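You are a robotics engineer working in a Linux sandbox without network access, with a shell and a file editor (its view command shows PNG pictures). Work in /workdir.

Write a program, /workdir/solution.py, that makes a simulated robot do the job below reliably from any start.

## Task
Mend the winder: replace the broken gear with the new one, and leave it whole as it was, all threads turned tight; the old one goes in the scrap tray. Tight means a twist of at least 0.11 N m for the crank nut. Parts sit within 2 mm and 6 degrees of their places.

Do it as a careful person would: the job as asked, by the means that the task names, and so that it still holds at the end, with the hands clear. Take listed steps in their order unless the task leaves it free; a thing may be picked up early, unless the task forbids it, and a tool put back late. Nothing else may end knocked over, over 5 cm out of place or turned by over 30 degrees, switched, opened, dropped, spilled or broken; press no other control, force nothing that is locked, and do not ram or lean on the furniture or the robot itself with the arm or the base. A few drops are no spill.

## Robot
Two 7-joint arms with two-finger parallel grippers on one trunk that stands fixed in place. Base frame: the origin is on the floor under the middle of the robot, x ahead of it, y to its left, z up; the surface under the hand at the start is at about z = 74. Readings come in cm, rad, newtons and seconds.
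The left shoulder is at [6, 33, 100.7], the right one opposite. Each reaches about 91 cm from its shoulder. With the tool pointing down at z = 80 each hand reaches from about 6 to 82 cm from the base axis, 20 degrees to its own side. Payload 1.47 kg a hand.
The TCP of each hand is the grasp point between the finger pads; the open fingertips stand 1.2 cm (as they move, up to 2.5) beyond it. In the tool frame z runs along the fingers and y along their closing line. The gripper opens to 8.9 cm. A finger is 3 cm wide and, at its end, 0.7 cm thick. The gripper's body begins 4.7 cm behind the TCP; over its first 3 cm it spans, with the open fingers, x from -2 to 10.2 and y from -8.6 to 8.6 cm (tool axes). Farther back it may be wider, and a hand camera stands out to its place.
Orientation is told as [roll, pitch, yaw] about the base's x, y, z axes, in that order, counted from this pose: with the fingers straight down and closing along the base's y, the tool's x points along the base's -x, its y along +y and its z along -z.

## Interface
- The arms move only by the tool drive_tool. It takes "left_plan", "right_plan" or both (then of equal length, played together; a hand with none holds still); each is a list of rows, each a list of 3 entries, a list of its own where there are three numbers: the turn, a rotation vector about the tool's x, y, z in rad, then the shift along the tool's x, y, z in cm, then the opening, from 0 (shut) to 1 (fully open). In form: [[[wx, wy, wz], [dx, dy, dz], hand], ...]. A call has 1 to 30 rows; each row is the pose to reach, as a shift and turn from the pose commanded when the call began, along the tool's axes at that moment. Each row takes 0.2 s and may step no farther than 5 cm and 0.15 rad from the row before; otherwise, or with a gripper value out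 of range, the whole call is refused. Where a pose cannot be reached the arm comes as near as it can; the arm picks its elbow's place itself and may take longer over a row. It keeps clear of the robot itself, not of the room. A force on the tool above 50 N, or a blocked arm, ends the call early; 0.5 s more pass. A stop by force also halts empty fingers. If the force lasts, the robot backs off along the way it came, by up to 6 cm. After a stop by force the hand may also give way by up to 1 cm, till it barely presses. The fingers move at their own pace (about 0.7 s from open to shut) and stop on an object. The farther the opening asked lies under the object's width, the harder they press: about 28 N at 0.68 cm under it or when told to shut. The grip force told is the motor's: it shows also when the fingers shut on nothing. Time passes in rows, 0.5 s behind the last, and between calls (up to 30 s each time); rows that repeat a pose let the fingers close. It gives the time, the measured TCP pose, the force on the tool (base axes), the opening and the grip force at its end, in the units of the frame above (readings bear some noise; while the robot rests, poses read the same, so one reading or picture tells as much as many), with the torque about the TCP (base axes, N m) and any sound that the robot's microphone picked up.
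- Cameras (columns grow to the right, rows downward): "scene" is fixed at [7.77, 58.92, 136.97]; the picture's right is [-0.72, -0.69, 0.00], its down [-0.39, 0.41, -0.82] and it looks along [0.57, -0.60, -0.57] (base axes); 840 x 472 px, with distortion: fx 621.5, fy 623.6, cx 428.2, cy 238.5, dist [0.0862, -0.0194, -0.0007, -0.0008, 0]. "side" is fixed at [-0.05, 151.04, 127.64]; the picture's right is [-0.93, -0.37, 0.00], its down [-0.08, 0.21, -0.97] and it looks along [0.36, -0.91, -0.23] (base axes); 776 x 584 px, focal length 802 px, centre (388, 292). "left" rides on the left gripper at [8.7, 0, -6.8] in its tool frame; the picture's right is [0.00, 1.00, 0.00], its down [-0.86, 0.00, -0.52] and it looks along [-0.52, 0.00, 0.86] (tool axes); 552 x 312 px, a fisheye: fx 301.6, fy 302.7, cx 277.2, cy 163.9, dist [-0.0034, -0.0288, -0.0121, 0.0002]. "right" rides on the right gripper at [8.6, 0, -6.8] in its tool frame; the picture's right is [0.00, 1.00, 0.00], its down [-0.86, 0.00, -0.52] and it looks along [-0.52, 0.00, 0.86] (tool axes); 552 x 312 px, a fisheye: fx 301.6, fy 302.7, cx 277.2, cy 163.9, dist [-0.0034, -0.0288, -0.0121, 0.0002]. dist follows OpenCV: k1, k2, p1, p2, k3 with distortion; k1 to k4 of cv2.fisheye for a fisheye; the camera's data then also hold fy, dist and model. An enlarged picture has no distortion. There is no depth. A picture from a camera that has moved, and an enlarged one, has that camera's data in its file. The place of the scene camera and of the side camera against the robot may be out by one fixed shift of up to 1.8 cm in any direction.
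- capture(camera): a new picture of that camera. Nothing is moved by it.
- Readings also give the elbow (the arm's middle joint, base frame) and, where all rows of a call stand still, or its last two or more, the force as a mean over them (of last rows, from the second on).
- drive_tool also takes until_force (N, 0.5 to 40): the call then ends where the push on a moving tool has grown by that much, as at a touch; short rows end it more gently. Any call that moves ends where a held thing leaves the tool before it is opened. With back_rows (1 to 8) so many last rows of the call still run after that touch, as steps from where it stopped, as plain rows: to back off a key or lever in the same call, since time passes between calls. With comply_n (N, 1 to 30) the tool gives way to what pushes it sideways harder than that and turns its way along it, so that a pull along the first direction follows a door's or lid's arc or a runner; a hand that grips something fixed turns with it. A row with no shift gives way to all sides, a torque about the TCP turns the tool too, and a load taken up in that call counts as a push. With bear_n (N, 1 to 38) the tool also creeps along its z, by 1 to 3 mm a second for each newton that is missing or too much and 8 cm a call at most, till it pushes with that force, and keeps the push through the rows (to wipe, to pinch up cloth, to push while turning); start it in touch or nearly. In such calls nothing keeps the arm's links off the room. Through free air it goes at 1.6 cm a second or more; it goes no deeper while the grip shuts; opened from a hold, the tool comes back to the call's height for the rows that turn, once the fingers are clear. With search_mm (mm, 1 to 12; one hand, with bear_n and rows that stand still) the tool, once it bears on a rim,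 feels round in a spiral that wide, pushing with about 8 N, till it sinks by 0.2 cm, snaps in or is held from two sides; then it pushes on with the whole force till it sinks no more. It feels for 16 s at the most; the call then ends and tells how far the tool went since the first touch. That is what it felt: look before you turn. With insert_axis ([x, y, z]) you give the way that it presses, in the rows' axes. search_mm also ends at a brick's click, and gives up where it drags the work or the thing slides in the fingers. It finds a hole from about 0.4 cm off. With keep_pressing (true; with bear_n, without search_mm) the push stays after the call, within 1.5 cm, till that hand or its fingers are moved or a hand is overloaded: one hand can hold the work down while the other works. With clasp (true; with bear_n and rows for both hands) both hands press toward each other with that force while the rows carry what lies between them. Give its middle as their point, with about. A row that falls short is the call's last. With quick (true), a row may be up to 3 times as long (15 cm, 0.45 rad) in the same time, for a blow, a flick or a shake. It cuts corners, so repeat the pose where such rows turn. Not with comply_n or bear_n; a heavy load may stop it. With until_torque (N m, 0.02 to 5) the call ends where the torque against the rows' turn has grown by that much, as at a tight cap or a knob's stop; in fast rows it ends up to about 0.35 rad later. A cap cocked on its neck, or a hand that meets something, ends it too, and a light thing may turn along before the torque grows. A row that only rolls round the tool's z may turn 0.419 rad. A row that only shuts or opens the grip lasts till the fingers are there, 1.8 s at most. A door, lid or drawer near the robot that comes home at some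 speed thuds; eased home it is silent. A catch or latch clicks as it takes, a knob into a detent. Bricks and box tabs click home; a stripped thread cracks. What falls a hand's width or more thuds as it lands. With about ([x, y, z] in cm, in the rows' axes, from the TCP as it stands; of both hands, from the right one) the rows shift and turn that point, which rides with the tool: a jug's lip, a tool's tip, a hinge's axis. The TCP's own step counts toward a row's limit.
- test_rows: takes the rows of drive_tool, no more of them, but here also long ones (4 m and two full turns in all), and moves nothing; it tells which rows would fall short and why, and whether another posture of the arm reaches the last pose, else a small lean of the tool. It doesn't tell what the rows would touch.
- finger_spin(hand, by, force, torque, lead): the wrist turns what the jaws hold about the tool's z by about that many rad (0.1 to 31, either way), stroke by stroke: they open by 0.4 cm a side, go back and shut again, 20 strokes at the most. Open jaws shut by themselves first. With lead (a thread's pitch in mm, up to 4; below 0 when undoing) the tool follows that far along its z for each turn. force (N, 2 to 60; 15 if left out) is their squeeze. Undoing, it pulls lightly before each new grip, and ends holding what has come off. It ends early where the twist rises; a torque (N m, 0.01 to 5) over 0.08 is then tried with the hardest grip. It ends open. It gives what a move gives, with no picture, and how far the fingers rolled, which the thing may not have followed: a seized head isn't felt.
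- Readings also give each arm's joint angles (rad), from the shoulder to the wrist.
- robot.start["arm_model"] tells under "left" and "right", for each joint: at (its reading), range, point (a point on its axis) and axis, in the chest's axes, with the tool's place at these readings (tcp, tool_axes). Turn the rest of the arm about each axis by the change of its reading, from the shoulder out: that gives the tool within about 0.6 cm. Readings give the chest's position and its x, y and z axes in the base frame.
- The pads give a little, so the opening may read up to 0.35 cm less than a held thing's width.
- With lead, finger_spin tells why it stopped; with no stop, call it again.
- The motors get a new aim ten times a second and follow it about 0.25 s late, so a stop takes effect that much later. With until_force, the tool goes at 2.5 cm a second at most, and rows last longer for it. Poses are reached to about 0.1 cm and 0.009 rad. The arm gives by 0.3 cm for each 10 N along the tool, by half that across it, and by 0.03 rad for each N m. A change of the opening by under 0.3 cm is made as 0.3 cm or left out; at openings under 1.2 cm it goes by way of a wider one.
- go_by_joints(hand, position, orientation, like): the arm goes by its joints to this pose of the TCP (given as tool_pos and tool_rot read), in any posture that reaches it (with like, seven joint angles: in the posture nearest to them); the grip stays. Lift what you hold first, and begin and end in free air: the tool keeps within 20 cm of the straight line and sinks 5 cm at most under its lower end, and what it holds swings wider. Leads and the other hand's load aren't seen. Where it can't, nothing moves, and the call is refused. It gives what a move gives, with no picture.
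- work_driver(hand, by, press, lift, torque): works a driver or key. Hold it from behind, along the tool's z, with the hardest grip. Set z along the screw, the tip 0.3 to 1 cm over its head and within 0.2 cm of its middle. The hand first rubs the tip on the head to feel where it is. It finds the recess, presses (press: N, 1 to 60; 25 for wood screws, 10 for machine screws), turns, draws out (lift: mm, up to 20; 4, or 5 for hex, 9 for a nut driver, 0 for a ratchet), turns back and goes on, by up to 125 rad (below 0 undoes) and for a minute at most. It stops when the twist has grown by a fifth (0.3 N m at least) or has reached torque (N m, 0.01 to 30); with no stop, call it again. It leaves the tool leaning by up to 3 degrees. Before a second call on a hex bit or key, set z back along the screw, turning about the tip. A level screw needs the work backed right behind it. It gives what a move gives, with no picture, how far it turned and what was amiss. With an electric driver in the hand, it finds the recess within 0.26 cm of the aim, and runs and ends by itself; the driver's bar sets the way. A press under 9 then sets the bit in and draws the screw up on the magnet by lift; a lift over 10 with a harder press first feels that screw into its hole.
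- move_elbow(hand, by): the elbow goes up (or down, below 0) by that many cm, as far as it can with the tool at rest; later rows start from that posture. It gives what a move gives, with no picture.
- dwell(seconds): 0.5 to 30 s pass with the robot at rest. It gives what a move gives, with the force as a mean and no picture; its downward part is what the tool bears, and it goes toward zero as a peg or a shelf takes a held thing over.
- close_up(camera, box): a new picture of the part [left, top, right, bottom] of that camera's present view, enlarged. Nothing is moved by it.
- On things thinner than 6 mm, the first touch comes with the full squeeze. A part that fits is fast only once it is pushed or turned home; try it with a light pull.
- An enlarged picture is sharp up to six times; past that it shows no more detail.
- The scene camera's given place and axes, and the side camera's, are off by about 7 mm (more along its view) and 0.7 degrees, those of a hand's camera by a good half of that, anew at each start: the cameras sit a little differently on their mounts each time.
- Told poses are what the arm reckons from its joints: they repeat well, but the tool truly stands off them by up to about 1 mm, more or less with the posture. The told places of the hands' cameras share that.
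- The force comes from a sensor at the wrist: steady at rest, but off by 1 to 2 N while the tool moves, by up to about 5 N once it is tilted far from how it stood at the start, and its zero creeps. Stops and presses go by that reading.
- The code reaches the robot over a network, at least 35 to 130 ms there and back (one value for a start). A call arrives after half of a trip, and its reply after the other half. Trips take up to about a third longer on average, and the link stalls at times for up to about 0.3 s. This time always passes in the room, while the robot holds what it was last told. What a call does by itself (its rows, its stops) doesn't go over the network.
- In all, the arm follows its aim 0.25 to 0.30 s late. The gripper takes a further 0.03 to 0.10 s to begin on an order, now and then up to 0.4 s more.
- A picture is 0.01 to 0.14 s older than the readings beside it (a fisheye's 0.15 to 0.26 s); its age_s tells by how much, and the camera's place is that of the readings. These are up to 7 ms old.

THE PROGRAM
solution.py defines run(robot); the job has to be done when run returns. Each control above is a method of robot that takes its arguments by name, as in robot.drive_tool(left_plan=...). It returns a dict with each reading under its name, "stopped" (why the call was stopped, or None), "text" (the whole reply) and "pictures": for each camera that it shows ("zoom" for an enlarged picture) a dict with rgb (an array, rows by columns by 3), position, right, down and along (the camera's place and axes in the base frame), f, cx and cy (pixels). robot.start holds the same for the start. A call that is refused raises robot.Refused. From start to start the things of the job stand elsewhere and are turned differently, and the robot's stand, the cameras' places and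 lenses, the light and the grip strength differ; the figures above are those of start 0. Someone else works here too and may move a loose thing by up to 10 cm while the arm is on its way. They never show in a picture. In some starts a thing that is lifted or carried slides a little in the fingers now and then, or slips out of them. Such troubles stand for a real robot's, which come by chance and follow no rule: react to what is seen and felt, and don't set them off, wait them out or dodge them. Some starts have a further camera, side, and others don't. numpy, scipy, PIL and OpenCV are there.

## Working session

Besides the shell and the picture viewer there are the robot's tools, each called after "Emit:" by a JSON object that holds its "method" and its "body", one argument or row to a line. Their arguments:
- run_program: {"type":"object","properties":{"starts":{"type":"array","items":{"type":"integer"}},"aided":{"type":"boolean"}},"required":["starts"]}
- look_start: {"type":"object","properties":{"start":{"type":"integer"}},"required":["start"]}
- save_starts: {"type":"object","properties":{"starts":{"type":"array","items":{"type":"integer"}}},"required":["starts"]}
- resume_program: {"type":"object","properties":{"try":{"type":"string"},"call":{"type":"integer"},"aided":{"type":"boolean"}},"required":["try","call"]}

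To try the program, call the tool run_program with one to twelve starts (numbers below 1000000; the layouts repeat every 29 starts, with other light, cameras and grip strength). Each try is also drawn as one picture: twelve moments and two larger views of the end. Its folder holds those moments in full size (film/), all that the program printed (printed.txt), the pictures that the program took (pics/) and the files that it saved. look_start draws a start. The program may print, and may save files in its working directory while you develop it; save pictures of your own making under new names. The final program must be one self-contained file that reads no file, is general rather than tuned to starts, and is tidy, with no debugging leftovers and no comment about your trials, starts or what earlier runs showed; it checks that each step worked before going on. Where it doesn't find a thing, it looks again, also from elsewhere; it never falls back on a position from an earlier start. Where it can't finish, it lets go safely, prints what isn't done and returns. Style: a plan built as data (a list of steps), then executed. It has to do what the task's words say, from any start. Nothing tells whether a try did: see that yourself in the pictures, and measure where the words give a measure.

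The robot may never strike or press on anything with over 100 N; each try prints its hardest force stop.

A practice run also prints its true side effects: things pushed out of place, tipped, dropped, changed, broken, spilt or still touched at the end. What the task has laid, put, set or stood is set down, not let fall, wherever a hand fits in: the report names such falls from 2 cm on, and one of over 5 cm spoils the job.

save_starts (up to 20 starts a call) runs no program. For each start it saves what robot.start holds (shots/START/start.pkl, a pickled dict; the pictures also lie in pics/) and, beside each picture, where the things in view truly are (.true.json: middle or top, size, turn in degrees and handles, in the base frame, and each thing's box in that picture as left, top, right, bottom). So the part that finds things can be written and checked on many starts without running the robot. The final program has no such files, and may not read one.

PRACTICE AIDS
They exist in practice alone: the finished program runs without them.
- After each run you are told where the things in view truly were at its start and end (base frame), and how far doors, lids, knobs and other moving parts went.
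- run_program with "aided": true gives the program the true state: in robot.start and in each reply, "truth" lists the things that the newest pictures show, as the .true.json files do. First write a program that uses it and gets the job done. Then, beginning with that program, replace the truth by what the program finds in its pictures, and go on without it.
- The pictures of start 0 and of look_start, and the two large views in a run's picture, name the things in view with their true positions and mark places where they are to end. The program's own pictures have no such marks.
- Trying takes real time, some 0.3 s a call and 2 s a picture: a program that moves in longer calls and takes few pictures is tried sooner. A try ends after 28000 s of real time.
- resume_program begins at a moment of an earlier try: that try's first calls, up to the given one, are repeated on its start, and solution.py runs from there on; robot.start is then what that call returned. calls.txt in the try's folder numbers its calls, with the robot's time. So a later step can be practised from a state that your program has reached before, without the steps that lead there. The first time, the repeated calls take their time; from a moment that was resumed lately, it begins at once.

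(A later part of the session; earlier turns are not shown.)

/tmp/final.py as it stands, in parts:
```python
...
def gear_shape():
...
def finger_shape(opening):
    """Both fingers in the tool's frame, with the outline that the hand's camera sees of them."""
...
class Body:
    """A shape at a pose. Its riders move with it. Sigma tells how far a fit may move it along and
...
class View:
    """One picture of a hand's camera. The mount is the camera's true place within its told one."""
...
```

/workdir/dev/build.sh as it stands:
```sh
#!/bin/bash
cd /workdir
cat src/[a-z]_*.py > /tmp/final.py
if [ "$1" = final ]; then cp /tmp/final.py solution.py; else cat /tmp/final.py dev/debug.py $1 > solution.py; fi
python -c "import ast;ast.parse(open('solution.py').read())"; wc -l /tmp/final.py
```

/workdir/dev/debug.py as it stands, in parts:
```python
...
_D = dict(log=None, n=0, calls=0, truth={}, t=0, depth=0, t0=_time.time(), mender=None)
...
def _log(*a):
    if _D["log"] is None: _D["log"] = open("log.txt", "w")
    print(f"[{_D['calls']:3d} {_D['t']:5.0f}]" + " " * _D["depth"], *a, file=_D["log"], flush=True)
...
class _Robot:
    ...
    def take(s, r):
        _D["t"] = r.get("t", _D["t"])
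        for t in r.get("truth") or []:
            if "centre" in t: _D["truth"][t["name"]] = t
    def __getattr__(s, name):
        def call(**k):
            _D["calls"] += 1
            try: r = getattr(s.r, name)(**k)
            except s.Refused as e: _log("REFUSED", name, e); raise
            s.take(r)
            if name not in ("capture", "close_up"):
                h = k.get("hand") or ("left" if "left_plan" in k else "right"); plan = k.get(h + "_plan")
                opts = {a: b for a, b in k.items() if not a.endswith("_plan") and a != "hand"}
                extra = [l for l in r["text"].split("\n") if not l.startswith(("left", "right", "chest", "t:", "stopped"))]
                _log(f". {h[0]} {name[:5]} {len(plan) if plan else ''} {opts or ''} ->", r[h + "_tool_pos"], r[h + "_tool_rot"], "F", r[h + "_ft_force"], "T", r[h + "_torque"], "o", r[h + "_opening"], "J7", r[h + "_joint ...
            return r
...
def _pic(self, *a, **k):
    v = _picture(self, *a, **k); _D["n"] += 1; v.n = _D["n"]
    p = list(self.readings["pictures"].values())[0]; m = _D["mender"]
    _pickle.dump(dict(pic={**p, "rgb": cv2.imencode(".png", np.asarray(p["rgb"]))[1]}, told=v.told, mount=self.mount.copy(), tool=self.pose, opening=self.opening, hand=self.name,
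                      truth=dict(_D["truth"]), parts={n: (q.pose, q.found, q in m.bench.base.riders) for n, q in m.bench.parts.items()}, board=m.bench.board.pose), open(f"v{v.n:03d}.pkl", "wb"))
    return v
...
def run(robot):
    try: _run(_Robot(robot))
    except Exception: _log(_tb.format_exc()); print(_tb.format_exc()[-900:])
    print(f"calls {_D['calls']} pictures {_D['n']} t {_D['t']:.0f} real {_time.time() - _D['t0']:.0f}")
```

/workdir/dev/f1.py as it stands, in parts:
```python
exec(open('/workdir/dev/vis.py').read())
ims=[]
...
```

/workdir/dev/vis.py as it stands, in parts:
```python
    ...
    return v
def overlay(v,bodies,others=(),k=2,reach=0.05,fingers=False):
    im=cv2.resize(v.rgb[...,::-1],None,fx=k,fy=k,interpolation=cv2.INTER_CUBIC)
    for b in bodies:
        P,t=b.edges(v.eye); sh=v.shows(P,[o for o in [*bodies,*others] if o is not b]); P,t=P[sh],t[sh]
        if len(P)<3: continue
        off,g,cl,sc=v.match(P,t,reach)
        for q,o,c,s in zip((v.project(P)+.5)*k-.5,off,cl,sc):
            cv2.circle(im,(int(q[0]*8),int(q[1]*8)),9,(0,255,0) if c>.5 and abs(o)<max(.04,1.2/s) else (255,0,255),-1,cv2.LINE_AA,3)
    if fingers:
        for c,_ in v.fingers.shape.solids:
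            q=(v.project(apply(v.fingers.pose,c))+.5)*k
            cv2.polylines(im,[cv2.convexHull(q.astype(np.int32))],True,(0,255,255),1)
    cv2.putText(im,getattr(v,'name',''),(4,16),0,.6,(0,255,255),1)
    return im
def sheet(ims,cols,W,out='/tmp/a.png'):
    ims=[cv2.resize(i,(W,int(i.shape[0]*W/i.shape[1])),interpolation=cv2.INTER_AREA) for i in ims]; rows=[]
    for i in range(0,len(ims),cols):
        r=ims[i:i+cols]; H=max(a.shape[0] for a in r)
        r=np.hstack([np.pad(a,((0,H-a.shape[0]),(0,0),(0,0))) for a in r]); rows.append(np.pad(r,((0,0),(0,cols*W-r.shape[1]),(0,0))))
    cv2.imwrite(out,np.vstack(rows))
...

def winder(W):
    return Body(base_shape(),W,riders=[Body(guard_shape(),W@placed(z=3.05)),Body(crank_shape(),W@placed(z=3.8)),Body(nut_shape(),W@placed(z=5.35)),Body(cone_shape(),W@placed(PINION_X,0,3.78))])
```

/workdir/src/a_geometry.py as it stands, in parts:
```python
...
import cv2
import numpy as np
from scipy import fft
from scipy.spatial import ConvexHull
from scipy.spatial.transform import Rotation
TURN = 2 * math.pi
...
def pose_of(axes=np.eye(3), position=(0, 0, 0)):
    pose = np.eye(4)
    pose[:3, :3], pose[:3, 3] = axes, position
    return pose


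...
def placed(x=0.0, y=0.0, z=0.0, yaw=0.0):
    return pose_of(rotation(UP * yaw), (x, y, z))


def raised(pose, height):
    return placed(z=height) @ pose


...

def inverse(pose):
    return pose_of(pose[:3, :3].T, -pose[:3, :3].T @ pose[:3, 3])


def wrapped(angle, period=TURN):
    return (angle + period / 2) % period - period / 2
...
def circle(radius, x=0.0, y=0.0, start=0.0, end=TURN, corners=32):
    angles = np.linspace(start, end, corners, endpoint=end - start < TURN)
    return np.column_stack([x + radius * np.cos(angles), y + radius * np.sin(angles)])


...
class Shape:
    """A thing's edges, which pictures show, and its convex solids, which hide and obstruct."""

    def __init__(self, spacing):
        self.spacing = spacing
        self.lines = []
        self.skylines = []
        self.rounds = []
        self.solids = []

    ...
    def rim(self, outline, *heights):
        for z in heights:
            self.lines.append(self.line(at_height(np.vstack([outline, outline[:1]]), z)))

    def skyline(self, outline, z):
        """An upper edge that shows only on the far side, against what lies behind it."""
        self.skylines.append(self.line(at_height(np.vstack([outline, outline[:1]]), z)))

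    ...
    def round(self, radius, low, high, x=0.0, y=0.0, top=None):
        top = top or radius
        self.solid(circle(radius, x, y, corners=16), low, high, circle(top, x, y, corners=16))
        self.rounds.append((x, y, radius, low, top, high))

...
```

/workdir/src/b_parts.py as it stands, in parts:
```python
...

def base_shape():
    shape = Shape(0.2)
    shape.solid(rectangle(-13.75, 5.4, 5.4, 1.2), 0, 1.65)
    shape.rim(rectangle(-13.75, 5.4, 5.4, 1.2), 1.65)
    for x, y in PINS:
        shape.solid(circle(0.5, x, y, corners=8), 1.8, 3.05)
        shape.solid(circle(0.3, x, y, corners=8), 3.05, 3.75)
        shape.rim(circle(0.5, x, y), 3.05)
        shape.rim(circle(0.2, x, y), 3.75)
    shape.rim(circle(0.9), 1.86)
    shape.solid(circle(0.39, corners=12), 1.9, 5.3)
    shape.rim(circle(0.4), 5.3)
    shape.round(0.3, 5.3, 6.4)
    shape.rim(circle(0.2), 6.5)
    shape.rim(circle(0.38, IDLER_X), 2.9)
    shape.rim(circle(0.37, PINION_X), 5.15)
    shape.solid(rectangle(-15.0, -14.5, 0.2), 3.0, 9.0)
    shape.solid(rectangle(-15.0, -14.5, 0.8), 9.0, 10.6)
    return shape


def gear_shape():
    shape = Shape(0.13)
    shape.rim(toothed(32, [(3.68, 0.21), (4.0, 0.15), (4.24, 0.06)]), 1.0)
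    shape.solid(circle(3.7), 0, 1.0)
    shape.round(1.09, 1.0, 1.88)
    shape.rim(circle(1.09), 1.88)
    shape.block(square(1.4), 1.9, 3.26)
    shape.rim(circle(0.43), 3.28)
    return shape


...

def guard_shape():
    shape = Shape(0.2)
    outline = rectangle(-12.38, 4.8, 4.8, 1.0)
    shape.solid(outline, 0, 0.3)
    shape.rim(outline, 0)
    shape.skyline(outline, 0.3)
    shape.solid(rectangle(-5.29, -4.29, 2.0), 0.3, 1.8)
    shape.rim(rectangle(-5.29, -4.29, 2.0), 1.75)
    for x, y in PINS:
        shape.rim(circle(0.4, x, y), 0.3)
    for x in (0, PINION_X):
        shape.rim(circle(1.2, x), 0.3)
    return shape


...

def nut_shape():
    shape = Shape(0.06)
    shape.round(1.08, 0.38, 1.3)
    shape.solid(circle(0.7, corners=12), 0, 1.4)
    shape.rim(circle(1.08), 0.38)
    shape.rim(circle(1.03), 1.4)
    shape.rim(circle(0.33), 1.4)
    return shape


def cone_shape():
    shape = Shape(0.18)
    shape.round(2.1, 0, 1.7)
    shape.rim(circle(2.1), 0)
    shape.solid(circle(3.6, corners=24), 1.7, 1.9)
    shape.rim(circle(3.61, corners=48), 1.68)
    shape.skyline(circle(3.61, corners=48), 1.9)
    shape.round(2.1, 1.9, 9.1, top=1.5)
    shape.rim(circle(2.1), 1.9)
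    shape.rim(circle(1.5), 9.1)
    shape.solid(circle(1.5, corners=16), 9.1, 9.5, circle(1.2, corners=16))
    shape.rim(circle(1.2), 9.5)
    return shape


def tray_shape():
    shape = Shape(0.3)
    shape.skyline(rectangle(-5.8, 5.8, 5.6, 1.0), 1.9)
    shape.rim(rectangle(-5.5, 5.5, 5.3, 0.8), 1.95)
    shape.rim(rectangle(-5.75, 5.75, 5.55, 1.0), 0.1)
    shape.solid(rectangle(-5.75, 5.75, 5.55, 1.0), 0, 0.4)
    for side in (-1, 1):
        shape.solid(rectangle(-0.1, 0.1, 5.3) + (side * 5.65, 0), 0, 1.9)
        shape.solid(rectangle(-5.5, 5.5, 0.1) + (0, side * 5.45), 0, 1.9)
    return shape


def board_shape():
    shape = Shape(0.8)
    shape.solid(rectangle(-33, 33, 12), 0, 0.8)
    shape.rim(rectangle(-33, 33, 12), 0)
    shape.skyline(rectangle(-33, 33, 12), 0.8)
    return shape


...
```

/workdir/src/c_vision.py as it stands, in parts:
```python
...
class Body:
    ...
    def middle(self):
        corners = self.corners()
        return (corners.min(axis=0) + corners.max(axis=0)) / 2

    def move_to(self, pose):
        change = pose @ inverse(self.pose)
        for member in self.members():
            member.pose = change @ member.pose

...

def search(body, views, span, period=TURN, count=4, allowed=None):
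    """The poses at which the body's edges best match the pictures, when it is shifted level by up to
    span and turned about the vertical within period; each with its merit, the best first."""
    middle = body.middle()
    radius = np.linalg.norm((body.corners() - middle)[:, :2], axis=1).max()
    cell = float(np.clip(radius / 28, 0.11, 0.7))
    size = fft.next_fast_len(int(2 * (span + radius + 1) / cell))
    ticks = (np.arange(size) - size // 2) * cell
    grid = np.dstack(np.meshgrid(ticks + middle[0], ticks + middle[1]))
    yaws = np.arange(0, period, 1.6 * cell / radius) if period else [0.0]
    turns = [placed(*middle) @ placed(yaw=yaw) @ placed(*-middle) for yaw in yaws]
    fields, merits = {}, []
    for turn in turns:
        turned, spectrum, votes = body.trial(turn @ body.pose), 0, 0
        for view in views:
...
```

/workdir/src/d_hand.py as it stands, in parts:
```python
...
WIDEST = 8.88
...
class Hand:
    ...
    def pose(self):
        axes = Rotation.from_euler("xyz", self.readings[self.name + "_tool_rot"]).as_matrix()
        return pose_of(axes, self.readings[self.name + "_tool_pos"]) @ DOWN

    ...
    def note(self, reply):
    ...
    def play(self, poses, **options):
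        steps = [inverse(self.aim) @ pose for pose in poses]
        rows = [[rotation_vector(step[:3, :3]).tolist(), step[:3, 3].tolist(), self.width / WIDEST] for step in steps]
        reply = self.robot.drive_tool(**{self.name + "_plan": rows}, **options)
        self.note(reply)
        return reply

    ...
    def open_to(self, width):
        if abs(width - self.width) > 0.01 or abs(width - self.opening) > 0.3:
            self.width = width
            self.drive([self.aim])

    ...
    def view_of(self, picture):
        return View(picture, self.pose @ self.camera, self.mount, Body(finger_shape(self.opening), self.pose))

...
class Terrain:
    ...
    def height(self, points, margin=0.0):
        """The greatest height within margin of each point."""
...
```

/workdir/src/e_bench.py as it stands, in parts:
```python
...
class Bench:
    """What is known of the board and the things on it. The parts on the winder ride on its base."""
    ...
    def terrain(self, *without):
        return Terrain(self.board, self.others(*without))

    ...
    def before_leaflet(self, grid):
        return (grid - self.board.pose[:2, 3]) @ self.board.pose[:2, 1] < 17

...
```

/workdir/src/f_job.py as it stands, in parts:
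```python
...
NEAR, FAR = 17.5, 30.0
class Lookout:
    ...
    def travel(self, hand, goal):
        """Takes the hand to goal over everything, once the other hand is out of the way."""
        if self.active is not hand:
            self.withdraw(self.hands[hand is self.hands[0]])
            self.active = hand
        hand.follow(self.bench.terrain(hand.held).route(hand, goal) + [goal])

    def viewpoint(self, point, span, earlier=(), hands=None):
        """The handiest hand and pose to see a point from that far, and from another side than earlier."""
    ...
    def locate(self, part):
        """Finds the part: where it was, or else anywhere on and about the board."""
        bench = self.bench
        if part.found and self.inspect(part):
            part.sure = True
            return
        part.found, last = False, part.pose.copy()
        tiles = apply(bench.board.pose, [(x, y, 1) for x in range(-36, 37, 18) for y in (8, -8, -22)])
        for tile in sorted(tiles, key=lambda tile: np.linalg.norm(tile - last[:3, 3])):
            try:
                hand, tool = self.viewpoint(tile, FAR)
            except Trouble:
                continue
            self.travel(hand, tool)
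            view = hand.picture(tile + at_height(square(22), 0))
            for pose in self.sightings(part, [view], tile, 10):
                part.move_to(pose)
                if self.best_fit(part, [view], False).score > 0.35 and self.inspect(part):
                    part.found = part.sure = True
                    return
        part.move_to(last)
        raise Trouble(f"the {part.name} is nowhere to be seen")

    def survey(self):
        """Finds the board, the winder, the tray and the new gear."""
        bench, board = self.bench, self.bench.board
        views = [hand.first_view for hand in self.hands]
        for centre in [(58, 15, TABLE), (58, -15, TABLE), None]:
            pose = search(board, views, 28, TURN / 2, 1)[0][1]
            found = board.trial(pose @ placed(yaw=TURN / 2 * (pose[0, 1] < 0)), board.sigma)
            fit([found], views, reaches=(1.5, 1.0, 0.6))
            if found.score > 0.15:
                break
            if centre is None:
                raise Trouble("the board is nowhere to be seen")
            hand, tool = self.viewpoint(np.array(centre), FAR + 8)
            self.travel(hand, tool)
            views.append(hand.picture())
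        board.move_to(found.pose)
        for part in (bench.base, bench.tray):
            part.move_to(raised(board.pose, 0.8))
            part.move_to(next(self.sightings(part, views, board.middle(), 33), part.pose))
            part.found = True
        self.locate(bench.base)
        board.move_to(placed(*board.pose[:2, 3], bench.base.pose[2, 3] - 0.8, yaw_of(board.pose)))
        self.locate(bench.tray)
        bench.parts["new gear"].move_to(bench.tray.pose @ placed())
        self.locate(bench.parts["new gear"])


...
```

```bash
cd /workdir; wc -l src/*
```

```text
  180 src/a_geometry.py
  162 src/b_parts.py
  235 src/c_vision.py
  221 src/d_hand.py
  134 src/e_bench.py
  488 src/f_job.py
 1420 total
```

Emit:
{"method": "run_program", "body": {
  "starts": [0],
  "aided": true
}}

```text
start 0: the program ran to its end; ended at 11 s after 3 calls; force stops 0; side effects: none; picture: runs/016_start0/film.png
truly, at the start (base frame, cm): winder base middle [60.4, 18.5, 80.1], turned -119.0 degrees; new gear middle [64.1, -11.7, 76.4], turned -112.0 degrees; gear guard middle [59.8, 17.5, 78.8], turned -119.0 degrees; winder crank middle [57.0, 12.6, 80.7], turned -119.0 degrees; winding cone middle [62.6, 22.5, 83.3], turned -119.0 degrees; crank nut middle [57.9, 14.2, 80.9], turned -119.0 degrees; broken gear middle [57.9, 14.2, 78.3], turned -119.0 degrees; scrap tray top [52.2, -2.5, 75.2], turned -4.0 degrees; scrap tray middle [52.2, -2.5, 75.8], turned -94.0 degrees; winder parts board middle [58.9, 18.3, 74.4], turned -94.0 degrees
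truly, at the end (base frame, cm): winder base middle [60.4, 18.5, 80.1], turned -119.0 degrees; new gear middle [64.1, -11.7, 76.4], turned -112.0 degrees; gear guard middle [59.8, 17.5, 78.8], turned -119.0 degrees; winder crank middle [57.0, 12.6, 80.7], turned -119.0 degrees; winding cone middle [62.6, 22.5, 83.3], turned -119.0 degrees; crank nut middle [57.9, 14.2, 80.9], turned -119.0 degrees; broken gear middle [57.9, 14.2, 78.3], turned -119.0 degrees; scrap tray top [52.2, -2.5, 75.2], turned -4.0 degrees; winder parts board middle [58.9, 18.3, 74.4], turned -94.0 degrees; winder leaflet middle [86.0, 17.3, 87.3], turned -94.0 degrees; scrap tray middle [52.2, -2.5, 75.8], turned -94.0 degrees
iews = [self.look_at(part)]
             ~~~~~~~~~~~~^^^^^^
  File "solution.py", line 986, in look_at
    return hand.picture(corners)
           ~~~~~~~~~~~~^^^^^^^^^
  File "solution.py", line 1502, in _pic
    v = _picture(self, *a, **k); _D["n"] += 1; v.n = _D["n"]
  File "solution.py", line 745, in picture
    return self.view_of(reply["pictures"][self.name if points is None else "zoom"])
           ~~~~~~~~~~~~^^^^^^^^^^^^^^^^^^^^^^^^^^^^^^^^^^^^^^^^^^^^^^^^^^^^^^^^^^^^
  File "solution.py", line 730, in view_of
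    return View(picture, self.pose @ self.camera, self.mount, Body(finger_shape(self.opening), self.pose))
                         ^^^^^^^^^
  File "solution.py", line 626, in pose
    axes = Rotation.from_euler("xyz", self.readings[self.name + "_tool_rot"]).as_matrix()
                                      ~~~~~~~~~~~~~^^^^^^^^^^^^^^^^^^^^^^^^^
KeyError: 'left_tool_rot'

calls 3 pictures 0 t 11 real 13
```

```bash
cd /workdir; python - <<'E'
s=open('/workdir/src/d_hand.py').read()
s=s.replace('''        self.note(reply)
        return self.view_of(reply''','''        return self.view_of(reply''')
open('/workdir/src/d_hand.py','w').write(s)
s=open('/workdir/dev/debug.py').read()
s=s.replace('''            s.take(r)
            if name not''','''            s.take(r); _D["last"] = r
            if name not''').replace('p = list(self.readings["pictures"].values())[0]','p = list(_D["last"]["pictures"].values())[0]')
open('/workdir/dev/debug.py','w').write(s)
E
dev/build.sh
cat > dev/l.sh <<'E'
#!/bin/bash
# l.sh [run number] : print the log
if [ -n "$1" ]; then d=$(ls -d /workdir/runs/$1_*); else d=$(ls -d /workdir/runs/* | tail -1); fi; cat $d/log.txt
E
chmod +x dev/l.sh
```

```text
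1419 /tmp/final.py
```

Emit:
{"method": "run_program", "body": {
  "starts": [0],
  "aided": true
}}

```text
start 0: the program ran to its end; ended at 21 s after 11 calls; force stops 0; side effects: none; picture: runs/017_start0/film.png
truly, at the start (base frame, cm): winder base middle [60.4, 18.5, 80.1], turned -119.0 degrees; new gear middle [64.1, -11.7, 76.4], turned -112.0 degrees; gear guard middle [59.8, 17.5, 78.8], turned -119.0 degrees; winder crank middle [57.0, 12.6, 80.7], turned -119.0 degrees; winding cone middle [62.6, 22.5, 83.3], turned -119.0 degrees; crank nut middle [57.9, 14.2, 80.9], turned -119.0 degrees; broken gear middle [57.9, 14.2, 78.3], turned -119.0 degrees; scrap tray top [52.2, -2.5, 75.2], turned -4.0 degrees; scrap tray middle [52.2, -2.5, 75.8], turned -94.0 degrees; winder parts board middle [58.9, 18.3, 74.4], turned -94.0 degrees
truly, at the end (base frame, cm): winder base middle [60.4, 18.5, 80.1], turned -119.0 degrees; new gear middle [64.1, -11.7, 76.4], turned -112.0 degrees; gear guard middle [59.8, 17.5, 78.8], turned -119.0 degrees; winder crank middle [57.0, 12.6, 80.7], turned -119.0 degrees; winding cone middle [62.6, 22.5, 83.3], turned -119.0 degrees; crank nut middle [57.9, 14.2, 80.9], turned -119.0 degrees; broken gear middle [57.9, 14.2, 78.3], turned -119.0 degrees; scrap tray top [52.2, -2.5, 75.2], turned -4.0 degrees; winder parts board middle [58.9, 18.3, 74.4], turned -94.0 degrees; winder leaflet middle [86.0, 17.3, 87.3], turned -94.0 degrees; scrap tray middle [52.2, -2.5, 75.8], turned -94.0 degrees
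~~~~~~~~^^^^^^^^^^^^^^^^^^^^^^^^^^^^
  File "solution.py", line 1016, in best_fit
    best = fitted(starts, LOOSE)
  File "solution.py", line 1011, in fitted
    fit([copy], views, others)
    ~~~^^^^^^^^^^^^^^^^^^^^^^^
  File "solution.py", line 1494, in fit
    r = _fit(bodies, views, others, *a, **k); who = _sys._getframe(1).f_code.co_name
  File "solution.py", line 512, in fit
    rotation_vector(body.pose[:3, :3] @ prior[:3, :3].T)])
    ~~~~~~~~~~~~~~~^^^^^^^^^^^^^^^^^^^^^^^^^^^^^^^^^^^^^
  File "solution.py", line 28, in rotation_vector
    return Rotation.from_matrix(axes).as_rotvec()
           ~~~~~~~~~~~~~~~~~~~~^^^^^^
  File "scipy/spatial/transform/_rotation.pyx", line 1143, in scipy.spatial.transform._rotation.Rotation.from_matrix
ValueError: Non-positive determinant (left-handed or null coordinate frame) in rotation matrix 0: [[ 0.  0. -0.]
 [ 0.  0. -0.]
 [-0. -0.  0.]].

calls 11 pictures 5 t 21 real 23
```

```bash
cd /workdir; dev/l.sh | cut -c1-210 | head -120
```

```text
[  0     0] survey
[  0     0]  fit in survey v[0, 0] score 0.52 n405 [59.34 18.26 73.99] y-93.7 t0.0 fingers 0.00
[  0     0]  locate winder
[  0     0]   inspect winder
[  0     0]    withdraw right
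[  1     9]     . r drive 11  -> [37.95, -38.06, 100.69] [0.002, 0.002, -1.049] F [-0.1, 0.1, 0.0] T [-0.01, -0.02, 0.0] o 8.88 J7 -2.14  
[  2    11]    . l drive 9  -> [57.63, 20.42, 95.11] [-0.003, 0.004, -0.784] F [0.0, 0.3, 0.0] T [-0.05, 0.0, 0.0] o 8.88 J7 2.889  
[  3    11]    fit winder v[1] (False,) score 0.68 n1282 free [57.99 14.42 75.30] y-119.8 t0.7 | err [0.01 0.16 0.52] dyaw -0.8 tilt 0 0.3s
[  3    11]    calibrate left winder
[  4    13]     . l drive 1  -> [57.63, 20.47, 95.07] [-0.003, 0.003, -0.782] F [0.1, 0.2, -0.1] T [-0.04, 0.02, 0.01] o 5.0 J7 2.889  
[  5    14]     . l drive 4  -> [57.39, 20.69, 95.58] [-0.003, 0.003, -0.782] F [0.1, 0.3, -0.2] T [-0.03, 0.01, 0.0] o 5.0 J7 2.876  
[  7    18]     . l drive 13  -> [61.95, 21.26, 95.65] [0.004, -0.002, -2.091] F [0.2, 0.2, -0.2] T [-0.03, 0.04, 0.01] o 5.0 J7 1.682  
[  9    21]     . l drive 13  -> [63.68, 17.03, 95.61] [-0.002, -0.002, 2.883] F [0.0, 0.0, -0.2] T [-0.01, 0.01, 0.0] o 5.0 J7 0.492  
[ 11    21]    = mount [0. 0. 0.] [0. 0. 0.]
[ 11    21]  = winder [57.99 14.42 75.30] y-119.8 t0.7 seat [0.   0.   0.02] | err [0.01 0.16 0.52] dyaw -0.8 tilt 0
[ 11    21] Traceback (most recent call last):
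  File "solution.py", line 1509, in run
    try: _run(_Robot(robot))
         ~~~~^^^^^^^^^^^^^^^
  File "solution.py", line 1412, in run
    mender.survey()
    ~~~~~~~~~~~~~^^
  File "solution.py", line 1462, in g
    try: return f(self, *a, **k)
                ~^^^^^^^^^^^^^^^
  File "solution.py", line 1091, in survey
    self.locate(bench.base)
    ~~~~~~~~~~~^^^^^^^^^^^^
  File "solution.py", line 1462, in g
    try: return f(self, *a, **k)
                ~^^^^^^^^^^^^^^^
  File "solution.py", line 1051, in locate
    if part.found and self.inspect(part):
                      ~~~~~~~~~~~~^^^^^^
  File "solution.py", line 1462, in g
    try: return f(self, *a, **k)
                ~^^^^^^^^^^^^^^^
  File "solution.py", line 1032, in inspect
    return self.calibrate(self.active, part)
           ~~~~~~~~~~~~~~^^^^^^^^^^^^^^^^^^^
  File "solution.py", line 1462, in g
    try: return f(self, *a, **k)
                ~^^^^^^^^^^^^^^^
  File "solution.py", line 994, in calibrate
    best = self.best_fit(part, views[:1], True)
  File "solution.py", line 1487, in _bf
    t0 = _time.process_time(); b = _best_fit(self, part, views, *a, **k); v = views[-1]
                                   ~~~~~~~~~^^^^^^^^^^^^^^^^^^^^^^^^^^^^
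  File "solution.py", line 1016, in best_fit
    best = fitted(starts, LOOSE)
  File "solution.py", line 1011, in fitted
    fit([copy], views, others)
    ~~~^^^^^^^^^^^^^^^^^^^^^^^
  File "solution.py", line 1494, in fit
    r = _fit(bodies, views, others, *a, **k); who = _sys._getframe(1).f_code.co_name
  File "solution.py", line 512, in fit
    rotation_vector(body.pose[:3, :3] @ prior[:3, :3].T)])
    ~~~~~~~~~~~~~~~^^^^^^^^^^^^^^^^^^^^^^^^^^^^^^^^^^^^^
  File "solution.py", line 28, in rotation_vector
    return Rotation.from_matrix(axes).as_rotvec()
           ~~~~~~~~~~~~~~~~~~~~^^^^^^
  File "scipy/spatial/transform/_rotation.pyx", line 1143, in scipy.spatial.transform._rotation.Rotation.from_matrix
ValueError: Non-positive determinant (left-handed or null coordinate frame) in rotation matrix 0: [[ 0.  0. -0.]
 [ 0.  0. -0.]
 [-0. -0.  0.]].
```

```bash
cd /workdir; python - <<'E'
s=open('/workdir/src/a_geometry.py').read()
s=s.replace('''def inverse(pose):
    return pose_of(pose[:3, :3].T, -pose[:3, :3].T @ pose[:3, 3])


''','').replace('from scipy import fft\n','from numpy.linalg import inv as inverse\nfrom scipy import fft\n')
s=s.replace('''import numpy as np
from numpy''','''import numpy as np
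from numpy''')
open('/workdir/src/a_geometry.py','w').write(s)
s=open('/workdir/dev/debug.py').read()
s=s.replace('_log(_tb.format_exc()); print(_tb.format_exc()[-900:])','_log("\\n".join(l for l in _tb.format_exc().split("\\n") if "^^" not in l and "~~" not in l and " in g" not in l and "try: return" not in l)); print(_tb.format_exc()[-200:])')
open('/workdir/dev/debug.py','w').write(s)
E
dev/build.sh
```

```text
1416 /tmp/final.py
```

Emit:
{"method": "run_program", "body": {
  "starts": [0],
  "aided": true
}}

```text
start 0: the program ran to its end; ended at 76 s after 44 calls; force stops 0; side effects: none; picture: runs/018_start0/film.png
truly, at the start (base frame, cm): winder base middle [60.4, 18.5, 80.1], turned -119.0 degrees; new gear middle [64.1, -11.7, 76.4], turned -112.0 degrees; gear guard middle [59.8, 17.5, 78.8], turned -119.0 degrees; winder crank middle [57.0, 12.6, 80.7], turned -119.0 degrees; winding cone middle [62.6, 22.5, 83.3], turned -119.0 degrees; crank nut middle [57.9, 14.2, 80.9], turned -119.0 degrees; broken gear middle [57.9, 14.2, 78.3], turned -119.0 degrees; scrap tray top [52.2, -2.5, 75.2], turned -4.0 degrees; scrap tray middle [52.2, -2.5, 75.8], turned -94.0 degrees; winder parts board middle [58.9, 18.3, 74.4], turned -94.0 degrees
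truly, at the end (base frame, cm): winder base middle [60.4, 18.5, 80.1], turned -119.0 degrees; new gear middle [64.1, -11.7, 76.4], turned -112.0 degrees; gear guard middle [59.8, 17.5, 78.8], turned -119.0 degrees; winder crank middle [57.0, 12.6, 80.7], turned -119.0 degrees; winding cone middle [62.6, 22.5, 83.3], turned -119.0 degrees; crank nut middle [57.9, 14.2, 80.9], turned -119.0 degrees; broken gear middle [57.9, 14.2, 78.3], turned -119.0 degrees; scrap tray top [52.2, -2.5, 75.2], turned -4.0 degrees; winder parts board middle [58.9, 18.3, 74.4], turned -94.0 degrees
Stopped: the new gear is nowhere to be seen. Not done: take the cone off, unscrew the crank nut, take the crank off, take the guard off, lay the broken gear in the scrap tray, see how the small wheels stand, put the new gear on, put the guard on, put the crank on, screw the crank nut tight, put the cone on.
calls 44 pictures 21 t 76 real 69
```

```bash
cd /workdir; dev/l.sh | grep -v "\. [lr] drive" | cut -c1-190 | head -150
```

```text
[  0     0] survey
[  0     0]  fit in survey v[0, 0] score 0.52 n405 [59.34 18.26 73.99] y-93.7 t0.0 fingers 0.00
[  0     0]  locate winder
[  0     0]   inspect winder
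[  0     0]    withdraw right
[  3    11]    fit winder v[1] (False,) score 0.69 n1282 free [58.03 14.36 75.36] y-119.8 t0.3 | err [0.04 0.11 0.57] dyaw -0.8 tilt 0 0.3s
[  3    11]    calibrate left winder
[ 11    21]     fit winder v[2] (True,) score 0.68 n1250 free [58.02 14.34 75.34] y-119.9 t0.4 | err [0.03 0.09 0.56] dyaw -0.9 tilt 0 3.3s
[ 11    21]     fit in calibrate v[2, 3, 4, 5] score 0.69 n5174 [58.03 14.20 74.87] y-119.3 t0.2 fingers 0.63
[ 11    21]    = mount [-0.15 -0.04  0.42] [ 0.24  0.18 -0.39]
[ 11    21]  = winder [58.03 14.20 74.87] y-119.3 t0.2 seat [0. 0. 0.] | err [ 0.   -0.03  0.09] dyaw -0.3 tilt 0
[ 11    21]  locate scrap tray
[ 11    21]   inspect scrap tray
[ 13    28]    fit scrap tray v[6] (False,) score 0.73 n231 flat [52.23 -2.71 74.87] y-93.6 t0.0 | err [ 0.03 -0.21  0.07] dyaw 0.4 tilt 0 0.1s
[ 13    28]  = scrap tray [52.23 -2.71 74.87] y-93.6 t0.0 seat [17.88  0.03  0.  ] | err [ 0.03 -0.21  0.07] dyaw 0.4 tilt 0
[ 13    28]  locate new gear
[ 23    43]   fit new gear v[11] (False,) score 0.17 n554 flat [64.38 -12.38 74.88] y-22.3 t0.0 | err [ 0.28 -0.68  0.12] dyaw -0.3 tilt 0 0.1s
[ 23    43]   fit new gear v[11] (False,) score 0.17 n557 flat [64.37 -12.38 74.88] y-44.8 t0.0 | err [ 0.27 -0.68  0.12] dyaw -22.8 tilt 0 0.1s
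[ 23    43]   fit new gear v[11] (False,) score 0.17 n555 flat [64.37 -12.38 74.88] y-11.0 t0.0 | err [ 0.27 -0.68  0.12] dyaw 11.0 tilt 0 0.1s
[ 43    73]   TROUBLE the new gear is nowhere to be seen
[ 43    73]  = new gear [52.23 -2.71 74.87] y-93.6 t0.0 seat [17.88 -1.82  0.  ] | err [-11.87   8.99   0.11] dyaw 18.4 tilt 0
[ 43    73] withdraw left
[ 44    76] withdraw right
```

```bash
cd /workdir; d=runs/018_start0; ls $d | tr '\n' ' '; cat > dev/vv.py <<'E'
import pickle,os,sys,glob,json,time
exec(compile(''.join(open(f).read() for f in sorted(glob.glob('/workdir/src/[a-z]_*.py'))),'src','exec'))
np.set_printoptions(precision=2,suppress=True,linewidth=180)
_v=open('/workdir/dev/vis.py').read(); exec(_v[_v.index('def overlay'):_v.index('def winder')])
def rundir(r): return glob.glob(f'/workdir/runs/{int(r):03d}_*')[0]
def load(r,n):
    d=pickle.load(open(f'{rundir(r)}/v{n:03d}.pkl','rb')); p=dict(d['pic']); p['rgb']=cv2.imdecode(p['rgb'],1)
    v=View(p,d['told'],d['mount'],Body(finger_shape(d['opening']),d['tool'])); v.d=d; v.name=f'{r}/{n}'; v.truth=d['truth']
    b=Bench(); b.board.pose=d['board']; b.base.riders=[]
    for k,(pose,found,on) in d['parts'].items():
        q=b.parts[k]; q.pose=pose; q.found=found
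        if on: b.base.riders.append(q)
    v.bench=b
    return v
def raw(v):
    im=v.rgb[...,::-1].copy(); cv2.putText(im,v.name,(4,16),0,.6,(0,255,255),1); return im
if __name__=='__main__' and sys.argv[0].endswith('vv.py'):
    r=sys.argv[1]; ims=[]
    for a in sys.argv[4:]:
        if a[0]=='o':
            for f in sorted(glob.glob(f'{rundir(r)}/o{int(a[1:]):03d}_*.jpg')):
                im=cv2.imread(f); cv2.putText(im,os.path.basename(f),(4,16),0,.6,(0,255,255),1); ims.append(im)
        else: ims.append(raw(load(r,int(a))))
    sheet(ims,int(sys.argv[2]),int(sys.argv[3]))
E
python dev/vv.py 18 4 450 o1 o5 o6 7 8 9 10 11 o11 12
```

```text
calls.txt film film.png log.txt o000_survey.jpg o001_winder.jpg o002_winder.jpg o005_calibrate.jpg o006_scraptray.jpg o011_newgear.jpg pics printed.txt solution.py v001.pkl v002.pkl v003.pkl v004.pkl v005.pkl v006.pkl v007.pkl v008.pkl v009.pkl v010.pkl v011.pkl v012.pkl v013.pkl v014.pkl v015.pkl v016.pkl v017.pkl v018.pkl v019.pkl v020.pkl v021.pkl 
```

View /tmp/a.png

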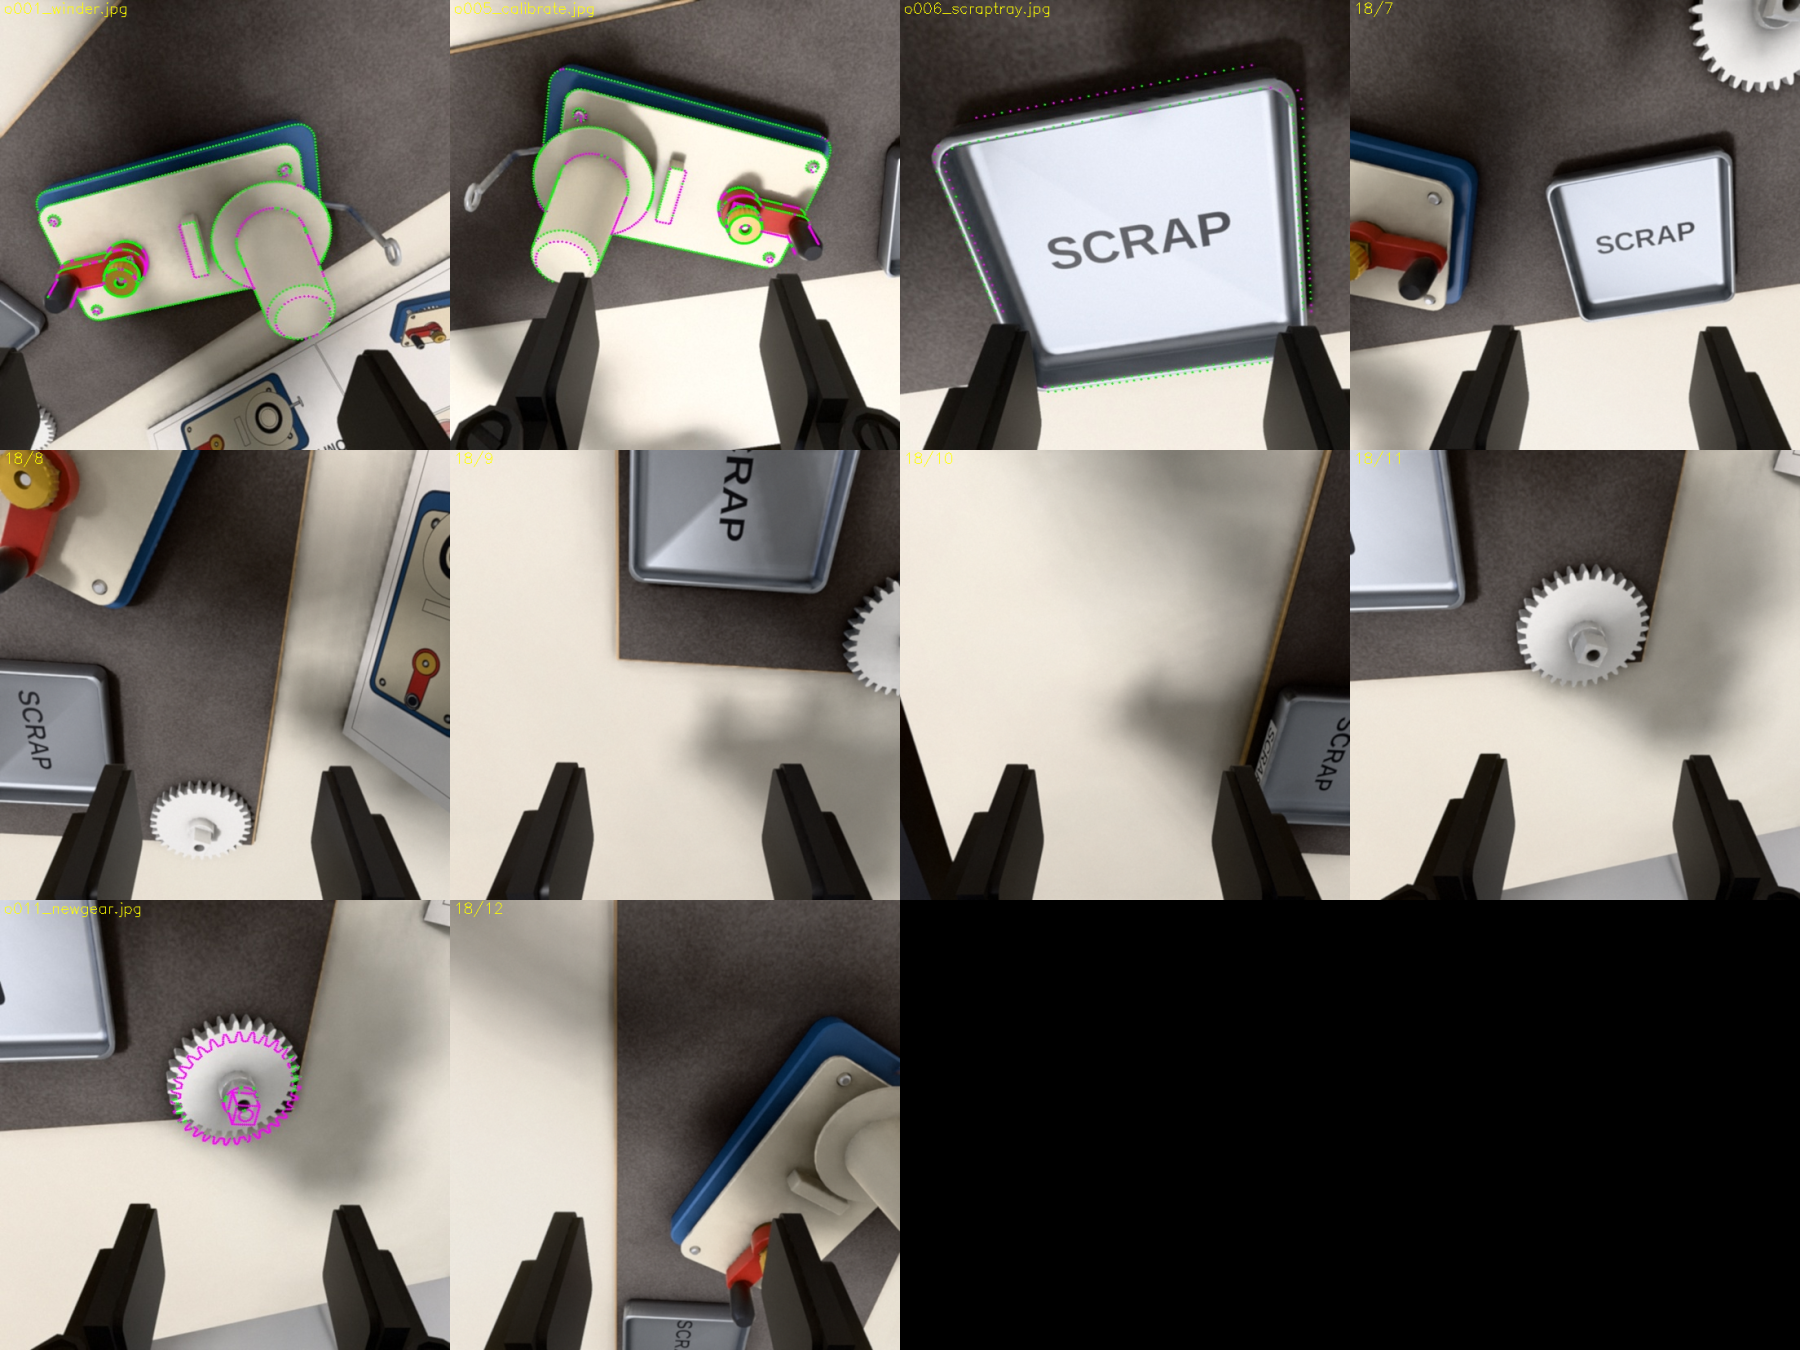

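```bash
cd /workdir; python - <<'E'
s=open('/workdir/src/c_vision.py').read()
s=s.replace("def search(body, views, span, period=TURN, count=4, allowed=None):","def search(body, views, span, cell, period=TURN, count=4, allowed=None):")
s=s.replace("    cell = float(np.clip(radius / 28, 0.11, 0.7))\n","")
open('/workdir/src/c_vision.py','w').write(s)
E
cat > dev/g1.py <<'E'
exec(open('/workdir/dev/vv.py').read().split("if __name__")[0])
def disc():
    s=Shape(.2); s.round(4.05,0,1); s.rim(circle(4.05),0); s.skyline(circle(4.0),1); s.round(1.0,1,3.2); s.rim(circle(.5),3.28); return s
for n in (11,8,7,9):
    v=load(18,n); c=np.array(v.truth['new gear']['centre'])
    for nm,sh,per,cells in (('teeth',gear_shape(),TURN/4,(.06,.08,.11,.15)),('disc',disc(),0,(.2,.3,.4))):
        for cell in cells:
            t=time.time(); f=search(Body(sh,placed(c[0]+2,c[1]+3,74.8)),[v],9,cell,per,4)
            print(n,nm,cell,[(round(m,2),round(float(np.linalg.norm(p[:2,3]-c[:2])),2)) for m,p in f],f'{time.time()-t:.1f}')
E
python dev/g1.py
```

```text
11 teeth 0.06 [(0.63, 0.18), (0.63, 0.18), (0.63, 0.18), (0.59, 0.18)] 0.8
11 teeth 0.08 [(0.59, 0.2), (0.59, 0.2), (0.55, 0.2), (0.54, 0.2)] 0.3
11 teeth 0.11 [(0.5, 0.19), (0.5, 0.19), (0.47, 0.13), (0.47, 0.19)] 0.1
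11 teeth 0.15 [(0.34, 0.25), (0.34, 0.25), (0.34, 0.25), (0.34, 0.25)] 0.1
11 disc 0.2 [(0.46, 0.82), (0.39, 1.56), (0.34, 9.12), (0.31, 0.57)] 0.0
11 disc 0.3 [(0.59, 0.1), (0.48, 1.7), (0.38, 1.5), (0.37, 1.4)] 0.0
11 disc 0.4 [(0.69, 0.2), (0.43, 1.97), (0.36, 9.58), (0.33, 2.01)] 0.0
8 teeth 0.06 [(0.52, 0.23), (0.51, 0.23), (0.51, 0.23), (0.49, 0.23)] 0.6
8 teeth 0.08 [(0.48, 0.22), (0.48, 0.26), (0.45, 0.26), (0.44, 0.22)] 0.2
8 teeth 0.11 [(0.42, 0.19), (0.41, 0.19), (0.38, 0.19), (0.38, 0.28)] 0.1
8 teeth 0.15 [(0.27, 0.16), (0.27, 0.16), (0.26, 0.16), (0.26, 0.25)] 0.1
8 disc 0.2 [(0.51, 0.8), (0.33, 1.08), (0.32, 1.81), (0.3, 1.28)] 0.0
8 disc 0.3 [(0.59, 0.61), (0.51, 1.4), (0.42, 0.91), (0.35, 9.99)] 0.0
8 disc 0.4 [(0.65, 0.2), (0.44, 2.01), (0.39, 1.84), (0.33, 9.59)] 0.0
7 teeth 0.06 [(0.27, 0.06), (0.26, 0.14), (0.25, 0.14), (0.25, 0.14)] 0.7
7 teeth 0.08 [(0.25, 0.14), (0.25, 0.14), (0.24, 0.04), (0.24, 0.14)] 0.3
7 teeth 0.11 [(0.22, 0.19), (0.22, 0.19), (0.21, 0.19), (0.21, 0.13)] 0.1
7 teeth 0.15 [(0.18, 0.05), (0.17, 0.05), (0.17, 0.05), (0.17, 0.05)] 0.1
7 disc 0.2 [(0.22, 5.99), (0.2, 6.16), (0.2, 7.35), (0.19, 5.97)] 0.0
7 disc 0.3 [(0.24, 0.63), (0.22, 7.45), (0.21, 7.27), (0.2, 1.43)] 0.0
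7 disc 0.4 [(0.37, 0.82), (0.26, 1.34), (0.22, 8.21), (0.19, 8.8)] 0.0
9 teeth 0.06 [(0.21, 0.18), (0.2, 0.15), (0.2, 0.18), (0.2, 0.18)] 0.6
9 teeth 0.08 [(0.18, 0.2), (0.18, 0.16), (0.18, 0.2), (0.18, 0.2)] 0.3
9 teeth 0.11 [(0.16, 0.19), (0.16, 0.19), (0.15, 5.82), (0.15, 0.19)] 0.1
9 teeth 0.15 [(0.16, 5.83), (0.15, 5.87), (0.15, 5.83), (0.15, 5.87)] 0.1
9 disc 0.2 [(0.23, 1.08), (0.22, 5.73), (0.17, 9.08), (0.16, 3.82)] 0.0
9 disc 0.3 [(0.28, 1.0), (0.24, 0.58), (0.23, 5.49), (0.21, 1.84)] 0.0
9 disc 0.4 [(0.35, 0.45), (0.25, 5.85), (0.24, 1.71), (0.23, 3.42)] 0.0
```

```bash
cd /workdir; cat > dev/ed.py <<'E'
def ed(f,*pairs):
    p='/workdir/'+f; s=open(p).read()
    for a,b in zip(pairs[::2],pairs[1::2]):
        assert s.count(a)==1,(s.count(a),a)
        s=s.replace(a,b)
    open(p,'w').write(s)
E
python - <<'E'
exec(open('/workdir/dev/ed.py').read())
ed('src/a_geometry.py','''    def __init__(self, spacing):
        self.spacing = spacing
''','''    def __init__(self, spacing, cell=0.1):
        self.spacing, self.cell = spacing, cell
''')
ed('src/c_vision.py',"def search(body, views, span, cell, period=TURN, count=4, allowed=None):","def search(body, views, span, period=TURN, count=4, allowed=None):",
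"    middle = body.middle()\n","    middle, cell = body.middle(), body.shape.cell\n")
ed('src/b_parts.py','def base_shape():\n    shape = Shape(0.2)','def base_shape():\n    shape = Shape(0.2, 0.4)',
'def gear_shape():\n    shape = Shape(0.13)','''def blurred_gear_shape():
    shape = Shape(0.3, 0.4)
    shape.round(4.05, 0, 1.0)
    shape.rim(circle(4.05), 0)
    shape.skyline(circle(4.0), 1.0)
    shape.round(1.0, 1.0, 3.2)
    return shape


def gear_shape():
    shape = Shape(0.13, 0.065)''',
'def guard_shape():\n    shape = Shape(0.2)','def guard_shape():\n    shape = Shape(0.2, 0.25)',
'def nut_shape():\n    shape = Shape(0.06)','def nut_shape():\n    shape = Shape(0.06, 0.07)',
'Shape(0.18)','Shape(0.18, 0.14)','def tray_shape():\n    shape = Shape(0.3)','def tray_shape():\n    shape = Shape(0.3, 0.25)','Shape(0.8)','Shape(0.8, 0.7)')
ed('src/f_job.py','''        bench.parts["new gear"].move_to(bench.tray.pose @ placed())
        self.locate(bench.parts["new gear"])
''','''        gear, taken = bench.parts["new gear"], bench.terrain()
        gear.move_to(search(Body(blurred_gear_shape(), raised(board.pose, 0.8)), views, 40, 0, 1, lambda grid: (
            bench.before_leaflet(grid) & (taken.height(grid, 2.0) < board.pose[2, 3] + 1)))[0][1])
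        self.locate(gear)
''',
'''        for tile in sorted(tiles, key=lambda tile: np.linalg.norm(tile - last[:3, 3])):
            try:
                hand, tool = self.viewpoint(tile, FAR)
            except Trouble:
                continue
            self.travel(hand, tool)
''','''        for tile in sorted([last[:3, 3], *tiles], key=lambda tile: np.linalg.norm(tile - last[:3, 3])):
            try:
                hand, tool = self.viewpoint(tile, FAR)
            except Trouble:
                continue
            self.travel(hand, tool)
            hand.open_to(WIDEST)
''')
E
dev/build.sh
```

```text
1427 /tmp/final.py
```

Emit:
{"method": "run_program", "body": {
  "starts": [0],
  "aided": true
}}

```text
start 0: the program ran to its end; ended at 347 s after 105 calls; force stops 0; side effects: none; picture: runs/019_start0/film.png
truly, at the start (base frame, cm): winder base middle [60.4, 18.5, 80.1], turned -119.0 degrees; new gear middle [64.1, -11.7, 76.4], turned -112.0 degrees; gear guard middle [59.8, 17.5, 78.8], turned -119.0 degrees; winder crank middle [57.0, 12.6, 80.7], turned -119.0 degrees; winding cone middle [62.6, 22.5, 83.3], turned -119.0 degrees; crank nut middle [57.9, 14.2, 80.9], turned -119.0 degrees; broken gear middle [57.9, 14.2, 78.3], turned -119.0 degrees; scrap tray top [52.2, -2.5, 75.2], turned -4.0 degrees; scrap tray middle [52.2, -2.5, 75.8], turned -94.0 degrees; winder parts board middle [58.9, 18.3, 74.4], turned -94.0 degrees
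truly, at the end (base frame, cm): winder base middle [60.3, 18.5, 80.1], turned -119.0 degrees; new gear middle [64.1, -11.7, 76.4], turned -112.0 degrees; spindle pinion middle [62.7, 22.6, 78.3], turned -119.0 degrees; gear guard middle [59.8, 17.4, 78.8], turned -120.0 degrees; winder crank middle [66.5, 5.7, 76.9], turned -120.0 degrees; winding cone middle [54.3, 32.6, 79.5], turned -120.0 degrees; crank nut middle [69.1, 13.7, 75.5], turned -167.0 degrees; broken gear middle [57.9, 14.2, 78.3], turned -120.0 degrees; scrap tray top [52.2, -2.5, 75.2], turned -4.0 degrees; winder parts board middle [58.9, 18.3, 74.4], turned -94.0 degrees
the guard slipped out of the left hand; looking again
no hand can get at the guard; looking again
no hand can get at the guard; looking again
no hand can get at the guard; looking again
no hand can get at the guard; looking again
no hand can get at the guard; looking again
Stopped: no attempt with the guard worked. Not done: take the guard off, lay the broken gear in the scrap tray, see how the small wheels stand, put the new gear on, put the guard on, put the crank on, screw the crank nut tight, put the cone on.
calls 105 pictures 25 t 347 real 527
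```

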